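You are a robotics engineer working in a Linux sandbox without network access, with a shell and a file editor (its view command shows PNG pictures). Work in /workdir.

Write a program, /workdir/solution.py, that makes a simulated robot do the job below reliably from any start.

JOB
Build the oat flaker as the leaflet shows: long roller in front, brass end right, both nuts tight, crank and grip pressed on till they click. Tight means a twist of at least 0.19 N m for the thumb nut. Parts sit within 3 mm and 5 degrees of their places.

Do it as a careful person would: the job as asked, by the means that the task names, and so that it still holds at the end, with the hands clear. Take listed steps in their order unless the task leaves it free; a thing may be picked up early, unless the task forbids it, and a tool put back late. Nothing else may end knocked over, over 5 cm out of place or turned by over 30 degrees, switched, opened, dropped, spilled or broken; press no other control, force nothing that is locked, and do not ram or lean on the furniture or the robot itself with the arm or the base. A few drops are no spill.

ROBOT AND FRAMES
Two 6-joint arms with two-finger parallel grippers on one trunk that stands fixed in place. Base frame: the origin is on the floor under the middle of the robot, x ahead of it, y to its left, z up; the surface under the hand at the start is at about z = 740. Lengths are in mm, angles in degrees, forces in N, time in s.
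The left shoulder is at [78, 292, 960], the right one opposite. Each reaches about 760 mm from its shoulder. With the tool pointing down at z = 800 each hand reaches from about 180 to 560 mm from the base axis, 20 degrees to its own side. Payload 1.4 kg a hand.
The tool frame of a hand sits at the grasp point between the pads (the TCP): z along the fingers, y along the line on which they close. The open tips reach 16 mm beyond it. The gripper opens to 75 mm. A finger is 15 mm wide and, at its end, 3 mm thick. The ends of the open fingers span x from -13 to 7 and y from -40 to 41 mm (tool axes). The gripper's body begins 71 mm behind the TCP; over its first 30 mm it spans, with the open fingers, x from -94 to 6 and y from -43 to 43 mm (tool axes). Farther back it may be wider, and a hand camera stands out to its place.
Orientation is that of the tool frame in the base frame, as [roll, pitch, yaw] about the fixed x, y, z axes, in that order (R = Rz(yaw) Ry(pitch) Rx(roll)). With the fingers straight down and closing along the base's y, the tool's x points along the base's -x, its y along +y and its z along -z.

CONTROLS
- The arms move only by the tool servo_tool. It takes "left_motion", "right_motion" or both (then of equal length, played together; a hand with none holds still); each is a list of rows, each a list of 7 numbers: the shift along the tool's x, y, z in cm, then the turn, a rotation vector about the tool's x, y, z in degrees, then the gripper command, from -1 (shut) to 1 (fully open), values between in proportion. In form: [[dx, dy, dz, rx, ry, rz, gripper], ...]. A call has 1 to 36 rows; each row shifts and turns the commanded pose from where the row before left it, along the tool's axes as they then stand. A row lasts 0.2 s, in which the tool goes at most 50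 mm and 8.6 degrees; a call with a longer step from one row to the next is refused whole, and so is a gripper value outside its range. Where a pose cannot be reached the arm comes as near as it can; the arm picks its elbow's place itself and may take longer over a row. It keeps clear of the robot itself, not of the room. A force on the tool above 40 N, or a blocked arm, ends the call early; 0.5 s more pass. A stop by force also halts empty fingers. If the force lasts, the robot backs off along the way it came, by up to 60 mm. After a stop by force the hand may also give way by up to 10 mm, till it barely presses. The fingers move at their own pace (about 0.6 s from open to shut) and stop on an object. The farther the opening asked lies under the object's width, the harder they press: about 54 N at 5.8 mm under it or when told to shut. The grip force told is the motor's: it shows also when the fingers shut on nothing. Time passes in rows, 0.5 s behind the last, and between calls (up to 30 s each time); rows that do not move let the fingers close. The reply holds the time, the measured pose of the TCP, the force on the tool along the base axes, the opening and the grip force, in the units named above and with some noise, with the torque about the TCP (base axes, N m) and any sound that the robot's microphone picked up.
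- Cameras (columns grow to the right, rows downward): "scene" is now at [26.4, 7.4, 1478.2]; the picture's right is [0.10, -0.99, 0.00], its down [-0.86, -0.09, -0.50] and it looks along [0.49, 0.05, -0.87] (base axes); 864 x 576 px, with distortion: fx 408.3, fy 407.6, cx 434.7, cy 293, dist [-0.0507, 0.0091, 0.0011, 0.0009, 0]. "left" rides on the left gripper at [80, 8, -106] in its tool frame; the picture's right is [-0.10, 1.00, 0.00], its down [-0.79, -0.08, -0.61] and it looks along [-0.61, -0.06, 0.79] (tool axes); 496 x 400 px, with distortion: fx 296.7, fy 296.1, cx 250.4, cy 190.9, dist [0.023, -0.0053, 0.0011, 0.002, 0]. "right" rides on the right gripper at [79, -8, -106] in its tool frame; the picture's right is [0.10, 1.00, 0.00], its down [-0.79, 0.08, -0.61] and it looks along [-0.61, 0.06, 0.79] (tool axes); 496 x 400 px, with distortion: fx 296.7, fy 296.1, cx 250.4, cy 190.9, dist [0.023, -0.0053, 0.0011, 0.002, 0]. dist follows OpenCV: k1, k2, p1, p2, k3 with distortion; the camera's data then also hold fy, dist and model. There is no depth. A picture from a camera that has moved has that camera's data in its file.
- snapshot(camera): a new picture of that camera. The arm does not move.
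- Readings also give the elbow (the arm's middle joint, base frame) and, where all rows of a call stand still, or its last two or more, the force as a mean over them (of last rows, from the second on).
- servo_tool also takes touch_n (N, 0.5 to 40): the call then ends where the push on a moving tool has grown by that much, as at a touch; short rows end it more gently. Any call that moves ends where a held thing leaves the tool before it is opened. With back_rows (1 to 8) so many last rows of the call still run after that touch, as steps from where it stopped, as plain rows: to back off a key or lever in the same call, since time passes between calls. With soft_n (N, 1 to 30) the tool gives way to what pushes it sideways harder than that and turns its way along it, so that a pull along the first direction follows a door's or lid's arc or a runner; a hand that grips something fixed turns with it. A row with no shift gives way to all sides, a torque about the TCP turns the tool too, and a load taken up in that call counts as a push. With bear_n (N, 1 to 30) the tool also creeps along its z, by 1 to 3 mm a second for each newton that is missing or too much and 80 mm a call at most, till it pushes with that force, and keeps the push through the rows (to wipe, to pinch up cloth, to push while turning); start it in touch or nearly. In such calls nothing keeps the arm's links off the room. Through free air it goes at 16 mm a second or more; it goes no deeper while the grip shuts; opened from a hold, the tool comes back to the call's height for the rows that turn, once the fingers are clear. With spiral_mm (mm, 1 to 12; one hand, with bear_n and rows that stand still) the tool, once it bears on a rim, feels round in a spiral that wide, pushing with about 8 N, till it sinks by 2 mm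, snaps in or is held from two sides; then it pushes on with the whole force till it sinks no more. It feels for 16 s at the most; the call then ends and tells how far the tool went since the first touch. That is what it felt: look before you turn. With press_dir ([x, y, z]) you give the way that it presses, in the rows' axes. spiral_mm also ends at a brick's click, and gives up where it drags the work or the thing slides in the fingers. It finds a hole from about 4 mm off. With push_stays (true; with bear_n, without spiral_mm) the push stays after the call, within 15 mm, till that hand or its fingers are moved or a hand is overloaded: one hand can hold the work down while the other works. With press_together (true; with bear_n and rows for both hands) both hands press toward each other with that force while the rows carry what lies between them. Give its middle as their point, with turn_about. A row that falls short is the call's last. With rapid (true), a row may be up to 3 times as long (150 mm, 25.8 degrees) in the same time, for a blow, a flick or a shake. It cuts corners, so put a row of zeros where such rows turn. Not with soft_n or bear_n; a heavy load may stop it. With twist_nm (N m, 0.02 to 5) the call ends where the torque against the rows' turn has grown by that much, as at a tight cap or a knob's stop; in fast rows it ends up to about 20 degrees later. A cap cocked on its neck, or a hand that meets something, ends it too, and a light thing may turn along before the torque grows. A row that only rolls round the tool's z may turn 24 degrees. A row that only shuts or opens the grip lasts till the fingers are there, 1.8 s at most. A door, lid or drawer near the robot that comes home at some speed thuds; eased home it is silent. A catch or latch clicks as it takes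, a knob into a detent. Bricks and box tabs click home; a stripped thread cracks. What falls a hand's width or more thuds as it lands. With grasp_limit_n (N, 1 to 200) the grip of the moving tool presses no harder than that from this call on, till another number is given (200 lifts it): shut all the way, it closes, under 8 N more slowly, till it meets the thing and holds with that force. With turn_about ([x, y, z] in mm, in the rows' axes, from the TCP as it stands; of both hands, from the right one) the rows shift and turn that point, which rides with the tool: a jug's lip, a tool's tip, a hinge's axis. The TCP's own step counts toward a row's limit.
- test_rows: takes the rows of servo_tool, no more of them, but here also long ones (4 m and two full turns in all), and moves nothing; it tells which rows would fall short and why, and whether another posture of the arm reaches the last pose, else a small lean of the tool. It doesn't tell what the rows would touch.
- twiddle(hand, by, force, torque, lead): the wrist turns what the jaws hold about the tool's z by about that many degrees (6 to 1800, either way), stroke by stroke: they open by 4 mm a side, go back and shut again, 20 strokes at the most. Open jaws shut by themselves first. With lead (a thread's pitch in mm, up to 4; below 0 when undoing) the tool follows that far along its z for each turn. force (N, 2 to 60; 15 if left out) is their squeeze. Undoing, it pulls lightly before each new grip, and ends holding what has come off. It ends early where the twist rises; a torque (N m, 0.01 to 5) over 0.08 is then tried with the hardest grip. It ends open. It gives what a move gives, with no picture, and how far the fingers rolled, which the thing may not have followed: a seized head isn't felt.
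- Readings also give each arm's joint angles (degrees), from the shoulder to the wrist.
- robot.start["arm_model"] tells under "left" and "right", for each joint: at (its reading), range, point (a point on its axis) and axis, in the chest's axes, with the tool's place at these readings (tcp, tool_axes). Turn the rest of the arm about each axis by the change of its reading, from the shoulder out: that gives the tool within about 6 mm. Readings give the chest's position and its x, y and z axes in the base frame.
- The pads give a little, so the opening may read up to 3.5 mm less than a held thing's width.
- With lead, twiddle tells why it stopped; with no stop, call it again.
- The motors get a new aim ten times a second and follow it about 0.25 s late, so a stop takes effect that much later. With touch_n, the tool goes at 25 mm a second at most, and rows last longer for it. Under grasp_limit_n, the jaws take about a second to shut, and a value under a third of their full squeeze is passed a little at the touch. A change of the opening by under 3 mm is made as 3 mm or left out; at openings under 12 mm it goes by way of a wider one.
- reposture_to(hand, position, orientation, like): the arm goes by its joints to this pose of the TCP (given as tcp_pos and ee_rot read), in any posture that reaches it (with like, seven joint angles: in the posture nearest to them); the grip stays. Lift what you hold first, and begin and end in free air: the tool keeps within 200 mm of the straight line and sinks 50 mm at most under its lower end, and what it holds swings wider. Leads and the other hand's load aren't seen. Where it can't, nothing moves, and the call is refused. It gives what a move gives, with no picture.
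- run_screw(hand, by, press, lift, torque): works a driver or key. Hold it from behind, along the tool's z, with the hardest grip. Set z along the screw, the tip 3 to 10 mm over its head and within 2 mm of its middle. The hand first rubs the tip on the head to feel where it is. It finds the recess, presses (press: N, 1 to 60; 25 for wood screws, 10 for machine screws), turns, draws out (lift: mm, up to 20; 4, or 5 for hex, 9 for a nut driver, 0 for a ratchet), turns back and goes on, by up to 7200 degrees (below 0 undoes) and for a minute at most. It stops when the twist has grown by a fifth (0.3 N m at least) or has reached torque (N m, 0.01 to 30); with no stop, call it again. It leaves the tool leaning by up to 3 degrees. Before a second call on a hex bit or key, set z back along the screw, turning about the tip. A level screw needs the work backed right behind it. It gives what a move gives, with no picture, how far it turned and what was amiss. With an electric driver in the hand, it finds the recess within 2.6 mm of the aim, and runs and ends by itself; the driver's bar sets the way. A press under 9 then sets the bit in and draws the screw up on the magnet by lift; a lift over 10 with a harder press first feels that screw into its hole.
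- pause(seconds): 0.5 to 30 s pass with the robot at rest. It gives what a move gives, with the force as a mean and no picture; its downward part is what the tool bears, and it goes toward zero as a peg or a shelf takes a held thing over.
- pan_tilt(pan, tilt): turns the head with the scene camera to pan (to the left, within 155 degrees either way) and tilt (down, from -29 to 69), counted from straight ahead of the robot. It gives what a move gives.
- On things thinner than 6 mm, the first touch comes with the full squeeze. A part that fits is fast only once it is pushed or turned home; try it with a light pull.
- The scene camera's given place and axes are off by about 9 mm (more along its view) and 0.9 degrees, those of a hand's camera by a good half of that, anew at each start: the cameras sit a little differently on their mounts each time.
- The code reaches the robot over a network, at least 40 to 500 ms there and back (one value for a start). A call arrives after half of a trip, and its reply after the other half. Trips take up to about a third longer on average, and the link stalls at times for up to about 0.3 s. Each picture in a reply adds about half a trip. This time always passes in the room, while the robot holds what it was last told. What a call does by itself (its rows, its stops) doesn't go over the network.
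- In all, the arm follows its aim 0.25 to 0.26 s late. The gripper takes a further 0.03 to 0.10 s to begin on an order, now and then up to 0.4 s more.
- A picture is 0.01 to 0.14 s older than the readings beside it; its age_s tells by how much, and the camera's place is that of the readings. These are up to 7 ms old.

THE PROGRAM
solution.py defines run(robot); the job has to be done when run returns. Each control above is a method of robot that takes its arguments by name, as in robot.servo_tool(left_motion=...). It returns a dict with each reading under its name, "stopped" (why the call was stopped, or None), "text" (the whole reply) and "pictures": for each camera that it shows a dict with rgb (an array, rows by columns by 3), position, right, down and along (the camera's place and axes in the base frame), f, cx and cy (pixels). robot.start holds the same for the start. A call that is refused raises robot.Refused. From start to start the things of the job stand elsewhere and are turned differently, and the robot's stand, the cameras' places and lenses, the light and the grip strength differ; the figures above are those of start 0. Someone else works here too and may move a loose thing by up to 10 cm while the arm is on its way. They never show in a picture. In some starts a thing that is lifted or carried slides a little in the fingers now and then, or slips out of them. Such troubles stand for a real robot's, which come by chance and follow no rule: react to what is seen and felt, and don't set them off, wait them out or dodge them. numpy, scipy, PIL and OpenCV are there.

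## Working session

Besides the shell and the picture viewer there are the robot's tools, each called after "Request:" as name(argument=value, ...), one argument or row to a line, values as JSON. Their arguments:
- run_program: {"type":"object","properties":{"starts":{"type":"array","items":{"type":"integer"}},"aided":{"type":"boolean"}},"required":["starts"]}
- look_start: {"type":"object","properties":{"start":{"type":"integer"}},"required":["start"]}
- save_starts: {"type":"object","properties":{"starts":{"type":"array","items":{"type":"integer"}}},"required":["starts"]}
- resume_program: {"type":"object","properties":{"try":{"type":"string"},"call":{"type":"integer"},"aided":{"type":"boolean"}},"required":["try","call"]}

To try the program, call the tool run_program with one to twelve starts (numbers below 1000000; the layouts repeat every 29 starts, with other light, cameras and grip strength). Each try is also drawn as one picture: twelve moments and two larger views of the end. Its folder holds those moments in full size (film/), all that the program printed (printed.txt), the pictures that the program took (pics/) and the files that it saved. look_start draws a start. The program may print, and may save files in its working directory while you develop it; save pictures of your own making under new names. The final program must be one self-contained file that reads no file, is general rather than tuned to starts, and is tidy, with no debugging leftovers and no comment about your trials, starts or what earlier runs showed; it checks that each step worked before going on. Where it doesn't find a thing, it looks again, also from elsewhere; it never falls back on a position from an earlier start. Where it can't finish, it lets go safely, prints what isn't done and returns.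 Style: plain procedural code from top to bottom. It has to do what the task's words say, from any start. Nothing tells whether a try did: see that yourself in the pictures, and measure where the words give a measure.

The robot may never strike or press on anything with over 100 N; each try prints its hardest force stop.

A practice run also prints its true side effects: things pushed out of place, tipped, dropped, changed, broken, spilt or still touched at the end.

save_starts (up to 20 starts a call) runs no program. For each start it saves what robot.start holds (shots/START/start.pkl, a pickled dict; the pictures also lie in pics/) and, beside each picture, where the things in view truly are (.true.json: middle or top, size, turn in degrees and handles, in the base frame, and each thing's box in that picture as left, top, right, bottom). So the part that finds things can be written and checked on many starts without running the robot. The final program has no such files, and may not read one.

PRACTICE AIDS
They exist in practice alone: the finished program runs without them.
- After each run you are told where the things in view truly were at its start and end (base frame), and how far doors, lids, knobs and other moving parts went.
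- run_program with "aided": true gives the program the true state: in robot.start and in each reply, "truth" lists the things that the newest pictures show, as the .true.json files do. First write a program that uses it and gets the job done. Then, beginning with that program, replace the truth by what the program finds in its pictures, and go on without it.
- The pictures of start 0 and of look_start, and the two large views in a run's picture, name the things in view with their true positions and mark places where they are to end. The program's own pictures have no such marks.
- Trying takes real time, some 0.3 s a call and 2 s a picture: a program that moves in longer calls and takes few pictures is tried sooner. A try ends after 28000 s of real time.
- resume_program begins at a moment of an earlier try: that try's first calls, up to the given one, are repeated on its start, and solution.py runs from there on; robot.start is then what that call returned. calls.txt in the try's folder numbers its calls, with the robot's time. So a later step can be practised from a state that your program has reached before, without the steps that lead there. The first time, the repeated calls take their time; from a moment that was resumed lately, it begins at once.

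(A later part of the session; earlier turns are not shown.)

```bash
cd /workdir && ls && wc -l src/*.py && cat dev/build.py
```

```text
dev
pics
runs
shots
solution.py
src
start0
tr.py
   164 src/a_geom.py
    49 src/b_model.py
    75 src/c_arm.py
   114 src/c_parts.py
   158 src/d_belief.py
   220 src/e_vision.py
   293 src/f_find.py
   253 src/g_move.py
   242 src/h_plan.py
   154 src/i_look.py
   480 src/j_handle.py
   142 src/k_base.py
   297 src/l_job.py
  2641 total
# build.py final | build.py dev [last] | build.py resume RUN FIRST [last] ; env AFTER=file defines AFTER(robot)
import sys,glob,os,pickle,zlib,base64
code=''.join(open(f).read() for f in sorted(glob.glob('/workdir/src/[a-y]_*.py')))
if sys.argv[1]!='final':
    state,first,last=None,0,99
    if sys.argv[1]=='resume':
        tag=sys.argv[3]; raw=open('/workdir/runs/%s/state_%s.pkl'%(sys.argv[2],tag if not tag.isdigit() else '%02d'%int(tag)),'rb').read(); state=base64.b85encode(zlib.compress(raw)); first=int(tag) if tag.isdigit() else 0
        print('resume at call',pickle.loads(raw)['calls']); last=int(sys.argv[4]) if len(sys.argv)>4 else 99
    elif len(sys.argv)>2: last=int(sys.argv[2])
    code+=('\nSTATE=%r\nFIRST,LAST=%d,%d\nAFTER=None\nMOST='+os.environ.get('MOST','6')+'\nEXTRA_TRACE=%r\nEXTRA_LEAF=%r\n')%(state,first,last,open('/workdir/dev/trace.txt').readline().split(),open('/workdir/dev/trace.txt').readlines()[1].split())+open('/workdir/dev/wrap.py').read()
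    if os.environ.get('AFTER'): code+=open(os.environ['AFTER']).read()
compile(code,'solution.py','exec'); open('/workdir/solution.py','w').write(code)
```

```bash
cd /workdir && grep -n "log(" src/*.py | head -60; ls runs | tail -30
```

```text
src/e_vision.py:220:    return dict(picture, tone=cv2.GaussianBlur(np.log(picture["rgb"].astype(np.float32) + 30), (0, 0), 0.6))
src/f_find.py:54:        tone = np.log(cv2.GaussianBlur(view["rgb"].astype(np.float32), (0, 0), 0.6) + 10)
src/f_find.py:185:    log("MARK", name, "%.2f %.2f" % tuple(scores))
src/j_handle.py:56:        log("BORE end", end, "ratio %.2f" % (bore / rim), "eye", inv(T)[:3, 3])
src/k_base.py:89:            log("HAUL", *["%s pull %.1f lag %.1f off %s F %s" % (h, pulls[h], lags[h], (tools[h][-1] - where(h))[:3, 3], arms[h]["force"]) for h in tools])
src/l_job.py:56:        log("TIGHTEN", torque, "%.2f" % twist_felt(hand), tw(inv(T) @ where(hand)), arms[hand]["force"], arms[hand]["width"])
src/l_job.py:68:    log("STROKE", hand, len(grasps) * 6)
src/l_job.py:81:        log("TURNED", "%.2f" % felt, tw(inv(poses[-1]) @ where(hand)), arms[hand]["force"], arms[hand]["width"])
src/l_job.py:89:        log("NUT", tw(inv(seat) @ things[name]["local"]))
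src/l_job.py:114:            log("SWING", tw(inv(where("base")) @ where("crank")), "on long", tw(things["crank"]["local"]))
src/l_job.py:155:    log("BRACED", arms["left"]["force"], tw(inv(rest) @ where("left")), "tool", inv(where("base"))[:3, :3] @ T[:3, 2] * 10)
src/l_job.py:160:        log("PRESS", force, inv(where("base"))[:3, :3] @ (where("right") - T)[:3, 3], tw(inv(T) @ where("right"))[3:],
022_start45
022_start46
022_start47
022_start56
022_start57
022_start60
023_start61
023_start62
023_start65
023_start66
023_start68
023_start69
023_start72
023_start73
023_start74
023_start77
023_start82
023_start85
024_start107
024_start108
024_start109
024_start110
024_start112
024_start113
024_start87
024_start88
024_start93
024_start96
024_start98
024_start99
```

```bash
cd /workdir && cat src/a_geom.py src/b_model.py src/c_arm.py src/c_parts.py
```

```text
"""Builds the oat flaker: base, cheeks, bearings, rollers, keepers, deck, nuts, crank, grip, hopper, lid, box.

Lengths are in mm and angles in degrees unless a name says otherwise. Poses are 4x4 matrices.
"""
import itertools

import cv2
import numpy as np
from scipy.spatial import ConvexHull

TABLE = 740.0
HANDS = ("left", "right")
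SIDE = {"left": 1, "right": -1}
EYE = np.eye(4)


# ------------------------------------------------------------------ poses

def shift(x=0.0, y=0.0, z=0.0):
    T = np.eye(4)
    T[:3, 3] = x, y, z
    return T


def turn(axis, angle):
    c, s = np.cos(np.radians(angle)), np.sin(np.radians(angle))
    i, j = (axis + 1) % 3, (axis + 2) % 3
    T = np.eye(4)
    T[i, i], T[i, j], T[j, i], T[j, j] = c, -s, s, c
    return T


def inv(T):
    U = np.eye(4)
    U[:3, :3] = T[:3, :3].T
    U[:3, 3] = -T[:3, :3].T @ T[:3, 3]
    return U


def apply(T, P):
    return np.asarray(P, float) @ T[:3, :3].T + T[:3, 3]


def twist(d):
    """The pose for a shift d[:3] and a rotation vector d[3:] in radians."""
    T = shift(*d[:3])
    T[:3, :3] = cv2.Rodrigues(np.array(d[3:], float))[0]
    return T


def untwist(T):
    R = T[:3, :3]
    w = np.array([R[2, 1] - R[1, 2], R[0, 2] - R[2, 0], R[1, 0] - R[0, 1]]) / 2
    if np.trace(R) < 2.999:
        w = cv2.Rodrigues(R)[0].ravel()
    return np.concatenate([T[:3, 3], w])


def adjoint(T):
    """Carries a small twist from the frame T to the frame that T is given in."""
    x, y, z = T[:3, 3]
    A = np.zeros((6, 6))
    A[:3, :3] = A[3:, 3:] = T[:3, :3]
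    A[:3, 3:] = np.array([[0, -z, y], [z, 0, -x], [-y, x, 0]]) @ T[:3, :3]
    return A


def gap(A, B):
    """Distance and angle between two poses."""
    cosine = (np.trace(A[:3, :3].T @ B[:3, :3]) - 1) / 2
    return np.linalg.norm(A[:3, 3] - B[:3, 3]), np.degrees(np.arccos(np.clip(cosine, -1, 1)))


def blend(A, B, share):
    return A @ twist(share * untwist(inv(A) @ B))


def frame(origin, y, z):
    y, z = np.array(y, float) / np.linalg.norm(y), np.array(z, float) / np.linalg.norm(z)
    T = shift(*origin)
    T[:3, :3] = np.array([np.cross(y, z), y, z]).T
    return T


def heading(v):
    return np.degrees(np.arctan2(v[1], v[0]))


def wrap(angle):
    return (angle + 180) % 360 - 180


def spread(mm, degrees):
    """Standard deviations of a twist from one or three lengths and one or three angles."""
    return np.concatenate([np.ones(3) * mm, np.radians(np.ones(3) * degrees)])


# ------------------------------------------------------------------ shapes

def solid(points, colour=None, smooth=False):
    points = np.array(points, float)
    hull = ConvexHull(points)
    planes, label = np.unique(np.round(hull.equations, 4) + 0.0, axis=0, return_inverse=True)
    normals = planes[label.ravel(), :3]
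    edges = []
    for i, triangle in enumerate(hull.simplices):
        for k, j in enumerate(hull.neighbors[i]):
            bend = normals[i] @ normals[j]
            if i < j and bend < 0.9999:
                edges.append((*np.delete(triangle, k), normals[i], normals[j], smooth and bend > 0.8))
    return dict(points=points, planes=planes, edges=edges, faces=(points[hull.simplices], normals), colour=colour)


def box(x, y, z, colour=None):
    """A block; each extent is a pair of limits or a half width."""
    limits = [(-a, a) if np.isscalar(a) else a for a in (x, y, z)]
    return solid(list(itertools.product(*limits)), colour)


def ring(axis, centre, radius, at, n=20):
    a = np.arange(n) * 2 * np.pi / n
    return np.insert(np.c_[centre[0] + radius * np.cos(a), centre[1] + radius * np.sin(a)], axis, at, axis=1)


def rod(axis, centre, radius, span, colour=None, n=20):
    return solid(np.vstack([ring(axis, centre, radius, at, n) for at in span]), colour, True)


def depth(planes, P):
    """Signed distance (a lower bound outside) from each solid to each point."""
    return (planes[:, :, :3] @ P.T + planes[:, :, 3:]).max(1)


def hull_of(solids, step=4.0):
    """Solids with points along their edges, for telling what touches what."""
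    planes = np.zeros((len(solids), max(len(s["planes"]) for s in solids), 4))
    planes[:, :, 3] = -1e6
    wire = []
    for i, s in enumerate(solids):
        planes[i, :len(s["planes"])] = s["planes"]
        for a, b, *_ in s["edges"]:
            a, b = s["points"][a], s["points"][b]
            wire.append(np.linspace(a, b, 2 + int(np.linalg.norm(b - a) / step)))
    wire = np.vstack(wire)
    wire = wire[np.unique(np.round(wire / (step / 3)), axis=0, return_index=True)[1]]
    points = np.vstack([s["points"] for s in solids])
    low, high = points.min(0), points.max(0)
    return dict(solids=solids, planes=planes, wire=wire, points=points, low=low, high=high,
                mid=(low + high) / 2, radius=np.linalg.norm(points - (low + high) / 2, axis=1).max())


def clearance(a, A, b, B, most):
    """Distance between shape a at pose A and shape b at pose B, as far as it is under `most`."""
    T = inv(A) @ B
    middle = T[:3, :3] @ b["mid"] + T[:3, 3]
    if np.linalg.norm(middle - np.clip(middle, a["low"], a["high"])) > b["radius"] + most:
        return most
    for shape, P in ((a, apply(T, b["wire"])), (b, apply(inv(T), a["wire"]))):
        P = P[((P > shape["low"] - most) & (P < shape["high"] + most)).all(1)]
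        if len(P):
            most = min(most, depth(shape["planes"], P).min())
        if most < 0:
            break
    return most


# Each material's colours beside the table's: a tolerance and a line of (log R/G, log B/G, log G) from lit to shaded.
PALETTE = dict(paper=(0.12, (-0.05, 0.1, 0.35), (0.05, -0.05, -0.1), (0.1, -0.1, -1.0)),
               cream=(0.06, (0.02, -0.04, 0.15), (0.08, -0.14, -0.3), (0.12, -0.17, -1.2)),
               steel=(0.09, (-0.06, 0.14, 0.25), (0.03, -0.02, -0.6), (0.2, -0.2, -1.1)),
               wood=(0.1, (0.11, -0.23, 0.12), (0.33, -0.38, -0.65), (0.6, -0.7, -1.6), (0.6, -0.4, -2.3)),
               green=(0.13, (-0.2, -0.1, -0.45), (-0.42, -0.2, -1.0), (-0.15, -0.15, -2.2)),
               bronze=(0.19, (0.3, -0.3, -0.6), (0.5, -0.55, -1.0), (0.62, -1.05, -1.3), (0.85, -0.6, -2.1), (0.6, 0.0, -2.8)),
               brass=(0.13, (0.08, -0.33, 0.05), (0.3, -0.7, -0.7), (0.42, -1.1, -1.2), (0.4, -0.7, -1.9)),
               brown=(0.13, (0.2, -0.08, -0.7), (0.4, -0.27, -1.1), (0.4, -0.22, -1.8), (0.2, 0.0, -2.6)),
               red=(0.16, (0.42, -0.12, -0.25), (0.8, -0.35, -0.8), (1.1, -0.55, -1.5), (1.1, -0.2, -2.4)))


def model(solids, holes=(), step=2.5):
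    """A shape with the edges that show in pictures and coloured points on its faces.

    An edge row holds: point, direction, the normals of both faces, whether it is a facet of a round face, length.
    """
    shape = hull_of(solids, 3.0)
    rows = []
    for s in solids:
        for a, b, first, second, smooth in s["edges"]:
            a, b = s["points"][a], s["points"][b]
            length = np.linalg.norm(b - a)
            n = max(1, round(length / step))
            rows += [[*(a + (b - a) * (k + 0.5) / n), *(b - a) / length, *first, *second, smooth, length / n] for k in range(n)]
    rows = np.array(rows)
    angle = (np.arange(24)[:, None] + 0.5) * np.pi / 12
    around = rows[:, None, :3] + 0.2 * (np.cos(angle) * rows[:, None, 6:9] + np.sin(angle) * np.cross(rows[:, 3:6], rows[:, 6:9])[:, None])
    deep = depth(shape["planes"], around.reshape(-1, 3))
    inside = (deep.min(0) < 0).reshape(-1, 24)
    colours = np.array([s["colour"] for s in solids])[deep.argmin(0)].reshape(-1, 24)
    mixed = np.array([len(set(c[i])) > 1 for c, i in zip(colours, inside)])
    rows = rows[~inside.all(1) & ((inside.sum(1) != 12) | mixed | (rows[:, 12] > 0))]
    rows = rows[np.sort(np.unique(np.round(rows[:, :3] * 2), axis=0, return_index=True)[1])]
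    for axis, centre, radius, at in holes:
        P = ring(axis, centre, radius, at, 12)
        along = (np.roll(P, -1, 0) - np.roll(P, 1, 0)) / radius
        rows = np.vstack([rows, np.c_[P, along, np.zeros((12, 7)), np.full(12, radius / 2)]])
    corners = np.vstack([s["faces"][0] for s in solids])
    normals = np.vstack([s["faces"][1] for s in solids])
    paint = np.concatenate([[list(PALETTE).index(s["colour"])] * len(s["faces"][1]) for s in solids])
    area = np.linalg.norm(np.cross(corners[:, 1] - corners[:, 0], corners[:, 2] - corners[:, 0]), axis=1) / 2
    picks = np.searchsorted(np.cumsum(area), (np.arange(900) + 0.5) / 900 * area.sum())
    P = np.einsum("ni,nik->nk", np.random.default_rng(0).dirichlet(np.ones(3), 900), corners[picks])
    outer = depth(shape["planes"], P + 0.3 * normals[picks]).min(0) > 0
    return dict(shape, edge=rows, skin=P[outer], normals=normals[picks][outer], paint=paint[picks][outer], patch=area.sum() / 900,
                sights={})


# ------------------------------------------------------------------ the arms

DOWN = turn(1, 180)
UPPER_ARM, FOREARM, WRIST = 264.0, 252.2, 74.0
TOOL = shift(44.0, 0, 166.3)
JOINT_AXES = (2, 1, 1, 1, 0, 2)
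LINKS = (None, shift(20), shift(z=UPPER_ARM), shift(z=FOREARM), shift(z=WRIST), EYE)
JOINT_LOW = np.array([-125, -70, 16, -69, -83, -113.0])
JOINT_HIGH = np.array([125, 113, 150, 97, 83, 113.0])
STIFFNESS = np.radians([80, 80, 80, 10, 10, 10]) * 1000
FRICTION = np.array([0.25, 0.45, -0.45, 0.3, 0.25, 0.2])
MOUNT = {"right": np.array([[0.0976, -0.7872, -0.6089, 79.5], [0.9952, 0.0772, 0.0597, -7.8],
                            [0.0, -0.6118, 0.791, -105.8], [0, 0, 0, 1]])}
MOUNT["left"] = np.diag([1, -1, 1, 1.0]) @ MOUNT["right"] @ np.diag([-1, 1, 1, 1.0])


def shoulder(hand):
    return shift(60, 300 * SIDE[hand], 960)


def chain(hand, q):
    """The frames of the six joints and of the tool."""
    frames, T = [], shoulder(hand)
    for link, axis, angle in zip(LINKS, JOINT_AXES, q):
        T = (T if link is None else T @ link) @ turn(axis, angle)
        frames.append(T)
    return frames + [T @ TOOL]


def joints_for(hand, T):
    """Joint angles, elbow up, that bring the tool to T or stretch the arm toward it. T may be an array of poses."""
    x, y, z = (T[..., k, 3] - T[..., k, :3] @ TOOL[:3, 3] - shoulder(hand)[k, 3] for k in range(3))
    yaw = np.arctan2(y, x)
    c, s = np.cos(yaw), np.sin(yaw)
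    across = [c * T[..., 1, k] - s * T[..., 0, k] for k in range(3)]
    pitch = np.arctan2(c * T[..., 0, 2] + s * T[..., 1, 2], T[..., 2, 2])
    out, up = np.hypot(x, y) - 20 - WRIST * np.sin(pitch), z - WRIST * np.cos(pitch)
    elbow = np.arccos(np.clip((out ** 2 + up ** 2 - UPPER_ARM ** 2 - FOREARM ** 2) / (2 * UPPER_ARM * FOREARM), -1, 1))
    lift = np.arctan2(out, up) - np.arctan2(FOREARM * np.sin(elbow), UPPER_ARM + FOREARM * np.cos(elbow))
    swing, roll = -np.arcsin(np.clip(across[2], -1, 1)), np.arctan2(across[0], across[1])
    return wrap(np.degrees(np.stack([yaw, lift, elbow, pitch - lift - elbow, swing, roll], -1)))


FINGER_SECTIONS = ((16.0, -5.0, 6.3, 3.0), (0.0, -18.5, 7.2, 5.0), (-13.0, -30.0, 7.8, 7.0),
                   (-42.0, -62.0, 8.5, 19.0), (-56.0, -94.0, 9.0, 25.0), (-70.0, -94.0, 9.0, 26.0))


def finger_shape(side):
    cuts = [[(x, side * y, z) for x in (back, front) for y in (0, thick)] for z, back, front, thick in FINGER_SECTIONS]
    return hull_of([solid(a + b) for a, b in zip(cuts, cuts[1:])], 3.0)


FINGERS = {side: finger_shape(side) for side in (1, -1)}
PALM = hull_of([box((-95, 9), 46, (-101, -68)), rod(2, (-44, 0), 32, (-200, -101), n=12)], 6.0)
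LENS = hull_of([box(17, 17, (-30, 4))], 6.0)
STALK = hull_of([solid([(x + a, y, z + b) for x, z in ((-15, -150), (85, -120)) for a, b in ((0, 0), (3, 12), (1, -6))
                        for y in (-14, 14)])], 6.0)
WRIST_MOTOR = hull_of([rod(0, (0, 0), 34, (-36, 98), n=12)], 8.0)
WRIST_LINK = hull_of([box((-38, 70), 40, (-36, 45))], 8.0)
FOREARM_LINK = hull_of([box((-45, 35), 32, (0, FOREARM))], 12.0)
UPPER_LINK = hull_of([box(45, 45, (-40, UPPER_ARM + 40))], 30.0)


def finger_shapes(T, width):
    return [(FINGERS[side], T @ shift(y=side * width / 2), 0.0) for side in FINGERS]


def robot_shapes(hand, T, width):
    """The solid parts of a hand and its arm, each with its pose and the berth it is given."""
    frames = chain(hand, joints_for(hand, T))
    return finger_shapes(T, width) + [
        (PALM, T, 4.0), (LENS, T @ MOUNT[hand], 5.0), (STALK, T, 5.0), (WRIST_LINK, frames[3] @ turn(2, 180), 10.0),
        (WRIST_MOTOR, frames[3] @ shift(z=WRIST) @ turn(2, 180), 10.0), (FOREARM_LINK, frames[2], 10.0)]


# ------------------------------------------------------------------ the parts
# Each part has the axes of the finished flaker: x to the right, y to the back, z up.

BOTH = (-1, 1)
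X, Y, Z = np.eye(3)
ROUGH, LOOSE = 2.0, 4.0


def span(side, a, b):
    return sorted((side * a, side * b))


def walls(levels, thick, colour):
    """A square funnel through levels of (height, half length, half width)."""
    found = []
    for pair in zip(levels, levels[1:]):
        for s in BOTH:
            for along in BOTH:
                found.append(solid([((s, u)[::along][0] * (x - d), (s, u)[::along][1] * (y - d), z)
                                    for z, x, y in pair for d in (0, thick) for u in BOTH], colour))
    return found


def resting(shape, down):
    """The pose in which a shape lies on z = 0, over the origin, with about this side down."""
    planes = ConvexHull(shape["points"]).equations
    way = -(planes[:, :3] @ shape["centre"] + planes[:, 3]) / np.maximum(planes[:, :3] @ down, 1e-9)
    up = -down if shape["spin"] is not None else -planes[way.argmin(), :3]
    T = inv(frame(shape["centre"], np.cross(up, X if abs(up[0]) < 0.7 else Y), up))
    return shift(z=-apply(T, shape["points"])[:, 2].min()) @ T


def flat(width, axis, *centres, fault=0.0):
    """Places where a part can be pinched along an axis. From a fault of ROUGH on, that is only good for moving it;
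    from LOOSE on, the part shifts in the fingers."""
    return [(np.array(centre, float), axis, width, fault) for centre in centres]


def around(width, axis, *centres, angles=range(0, 180, 15), fault=0.0):
    """Places where something round can be pinched from all sides."""
    return [pinch for a in angles for pinch in flat(width, apply(turn(axis, a), np.eye(3)[(axis + 2) % 3]), *centres, fault=fault)]


def askew(width, axis, *centres, angle=22):
    """Pinches that meet a part at an angle, so that it turns as the fingers shut."""
    return [pinch for side in BOTH for pinch in flat(width, apply(turn(2, side * angle), axis), *centres, fault=LOOSE)]


def part(solids, holes=(), centre=None, downs=(-Z,), usual=1, spin=None, twin=None, mark=None, faint=0.0, pinches=(), step=2.5):
    """A part's shape with the sides it can lie on (`downs`, of which the first `usual` are likely), the axis it is round about (`spin`),
    and the axis of a half turn that changes nothing (`twin`) or the one solid that shows a half turn about z (`mark`).
    `faint` is the share of its edges that hardly show."""
    shape = model(solids + [mark] if mark else solids, holes, step)
    shape.update(centre=shape["mid"] if centre is None else np.array(centre, float), usual=usual, spin=spin, faint=faint, pinches=pinches,
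                 twins=[EYE] if twin is None else [EYE, turn(twin, 180)], mark=mark and model([mark]))
    spins = [EYE] if spin is None else [turn(spin, a) for a in range(0, 360, 15)]
    return dict(shape, rests=[resting(shape, down) for down in downs], alike=np.array([A @ B for A in shape["twins"] for B in spins]))


def roller(**more):
    solids = [rod(0, (0, 0), 18, (-30.8, 30.8), "steel"), *[rod(0, (0, 0), 3.9, span(s, 30.8, 72), "steel") for s in BOTH]]
    shape = part(solids, centre=(0, 0, 0), spin=0, pinches=flat(36, Y, (0, 0, 0), (-16, 0, 0), (16, 0, 0)), **more)
    return dict(shape, rests=[shift(z=28), shift(z=18)])


PARTS = dict(
    base=part([box(88.2, 68.8, (0, 13.2), "green"), box(35.6, 68.3, (13.2, 18.7), "wood"),
               *[box(span(s, 54.4, 87.9), 68.3, (13.2, 18.7), "wood") for s in BOTH],
               *[box(span(s, 35.6, 54.4), span(t, 55.3, 68.3), (13.2, 18.7), "wood") for s in BOTH for t in BOTH],
               *[rod(2, (45 * s, 0), 2.85, (13.2, 148), "steel") for s in BOTH]],
              centre=(0, 0, 15), mark=box(29.5, (51, 60.4), (18.7, 30.1), "wood")),
    cheek=part([box(8.9, 55, (0, 75), "wood"), box(8.9, 10.2, (75, 105), "wood"),
                *[box(8.9, span(s, 27, 55), (75, 105), "wood") for s in BOTH]], [(2, (0, 0), 3.5, 105)],
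               downs=(-Z, X, Y, Z), twin=2,
               pinches=flat(18, X, *[(0, y, z) for y in (0, 20, 40) for z in (15, 40, 62)], (0, 0, 90), (0, 41, 90))
               + flat(28, Y, (0, 41, 92), fault=ROUGH) + flat(20.4, Y, (0, 0, 92), fault=ROUGH)),
    bearing=part([box(12.6, 4.3, (0, 7.7), "bronze"), *[box(12.6, span(s, 4.3, 7.83), (0, 30), "bronze") for s in BOTH],
                  *[box(span(s, 9.5, 12.6), span(t, 7.83, 11.05), (0, 30), "bronze") for s in BOTH for t in BOTH]],
                 downs=(-Z, X, Y, Z), twin=2, step=1.5,
                 pinches=flat(25.2, X, (0, 0, 15), (0, 0, 20)) + flat(22.1, Y, (0, 0, 15), fault=ROUGH) + flat(30, Z, (0, 0, 15), fault=ROUGH)
                 + askew(33, X, (0, 0, 15), angle=30) + askew(33, Y, (0, 0, 15), angle=30)),
    short=roller(twin=2),
    long=roller(mark=rod(0, (0, 0), 3.9, (72, 98), "brass")),
    keeper=part([box(8.95, 55, (13.3, 25), "brown"), *[box(8.9, span(s, 14.85, 22.45), (0, 13.3), "brown") for s in BOTH]],
                [(2, (0, 0), 3.5, 25)], centre=(0, 0, 17), downs=(-Z, X, Z), twin=2,
                pinches=flat(18, X, *[(0, y, 19) for y in (0, 19, 38, 48)]) + flat(11.7, Z, (0, 0, 19), (0, 38, 19), fault=ROUGH)
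                + around(21, 1, *[(0, y, 19) for y in (0, 35, 47)], angles=(30, 45, 60, 120, 135, 150), fault=LOOSE)),
    deck=part([*[box(span(s, 23.5, 60), 55, (0, 7.7), "green") for s in BOTH], *[box(23.5, span(s, 17.6, 55), (0, 7.7), "green") for s in BOTH]],
              [(2, (45 * s, 0), 3.7, 7.7) for s in BOTH], twin=2,
              pinches=flat(36.5, X, *[(41.75, y, 4.5) for y in (-9, 0, 9)]) + flat(37.4, Y, *[(x, 36.3, 4.5) for x in (-13, 0, 13)])
              + askew(45, X, (41.75, 0, 4.5)) + askew(46, Y, (0, 36.3, 4.5))),
    nut=part([rod(2, (0, 0), 12.25, (0, 16), "brass")], downs=(-Z, X), spin=2, step=1.5,
             pinches=flat(24.5, Y, (0, 0, 9)) + flat(16, Z, (0, 0, 8), fault=ROUGH)),
    crank=part([rod(0, (0, 0), 11, (0, 15.4), "red"), box((0, 9.65), 7.25, (-71, -7), "red"), rod(0, (0, -62.7), 3.7, (9.65, 27.8), "steel")],
               [(0, (0, 0), 5.3, 0)], centre=(7, 0, -27), downs=(-Y, Y, -X, X), usual=3,
               pinches=flat(15.4, X, (7.7, 0, 0)) + flat(9.65, X, (4.8, 0, -24), (4.8, 0, -40)) + flat(22, Y, (7.7, 0, 0)) + flat(14.5, Y, (4.8, 0, -30))),
    grip=part([rod(0, (0, 0), 10.6, (0, 47), "brown")], downs=(-X, -Z), usual=2, spin=0, step=2.0, pinches=flat(21.2, Y, (24, 0, 0), (34, 0, 0))),
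    hopper=part(walls([(0, 21.2, 16), (6.5, 21.2, 16)], 3, "cream") + walls([(6.5, 24.7, 18.5), (24.1, 24.7, 18.5), (70.1, 48, 43), (88, 48, 43)], 3, "cream"),
                centre=(0, 0, 53), downs=(-Z, X, Y, Z), twin=2, faint=0.1,
                pinches=flat(3, X, *[(46.5, y, 80) for y in (-24, 0, 24)]) + flat(3, Y, *[(x, 41.5, 80) for x in (-28, 0, 28)])
                + flat(49.4, X, (0, 0, 14)) + flat(37, Y, (0, 0, 14))
                + askew(18, X, (46.5, -8, 82), (46.5, 8, 82)) + askew(18, Y, (-12, 41.5, 82), (12, 41.5, 82))),
    lid=part([box(44.3, 39.3, (0, 7.5), "wood"), box(50, 45, (7.5, 13.2), "wood"), rod(2, (0, 0), 7.6, (13.2, 23.9), "brown"),
              rod(2, (0, 0), 10.9, (23.9, 34), "brown")], centre=(0, 0, 9), twin=2, faint=0.1, pinches=around(21.8, 2, (0, 0, 28))),
    box=part([box(35, 50.1, (0, 3.4), "wood"), *walls([(3.4, 35, 50.1), (45, 35, 50.1)], 3.85, "wood"),
              rod(1, (0, 26), 5, (-59.3, -50.1), "brown"), rod(1, (0, 26), 7.7, (-67.8, -59.3), "brown")], centre=(0, -3, 18), downs=(-Z, X, -X),
             pinches=flat(3.85, X, *[(33.1 * s, y, 35) for s in BOTH for y in (-30, 0, 30)]) + flat(3.85, Y, (0, 48.2, 35), (0, -48.2, 40))
             + around(15.4, 1, (0, -63.5, 26))),
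    rack=part([box(58.3, 50.2, (0, 5.8), "wood"), *[box(span(s, 45.4, 55.3), y, z, "wood") for s in BOTH for y, z in (
        (50.2, (5.8, 24)), (31.2, (24, 30.6)), ((39.6, 50.2), (24, 30.6)), ((-50.2, -39.6), (24, 30.6)))]], twin=2),
    leaflet=part([solid([(x, y + d, z) for x in (-218, 218) for y, z in ((0, 0), (154, 268)) for d in (0, 3)], "paper")], step=8.0))
PARTS["leaflet"].update(rests=[shift(y=-77)], yaws=(-130, -50))
```

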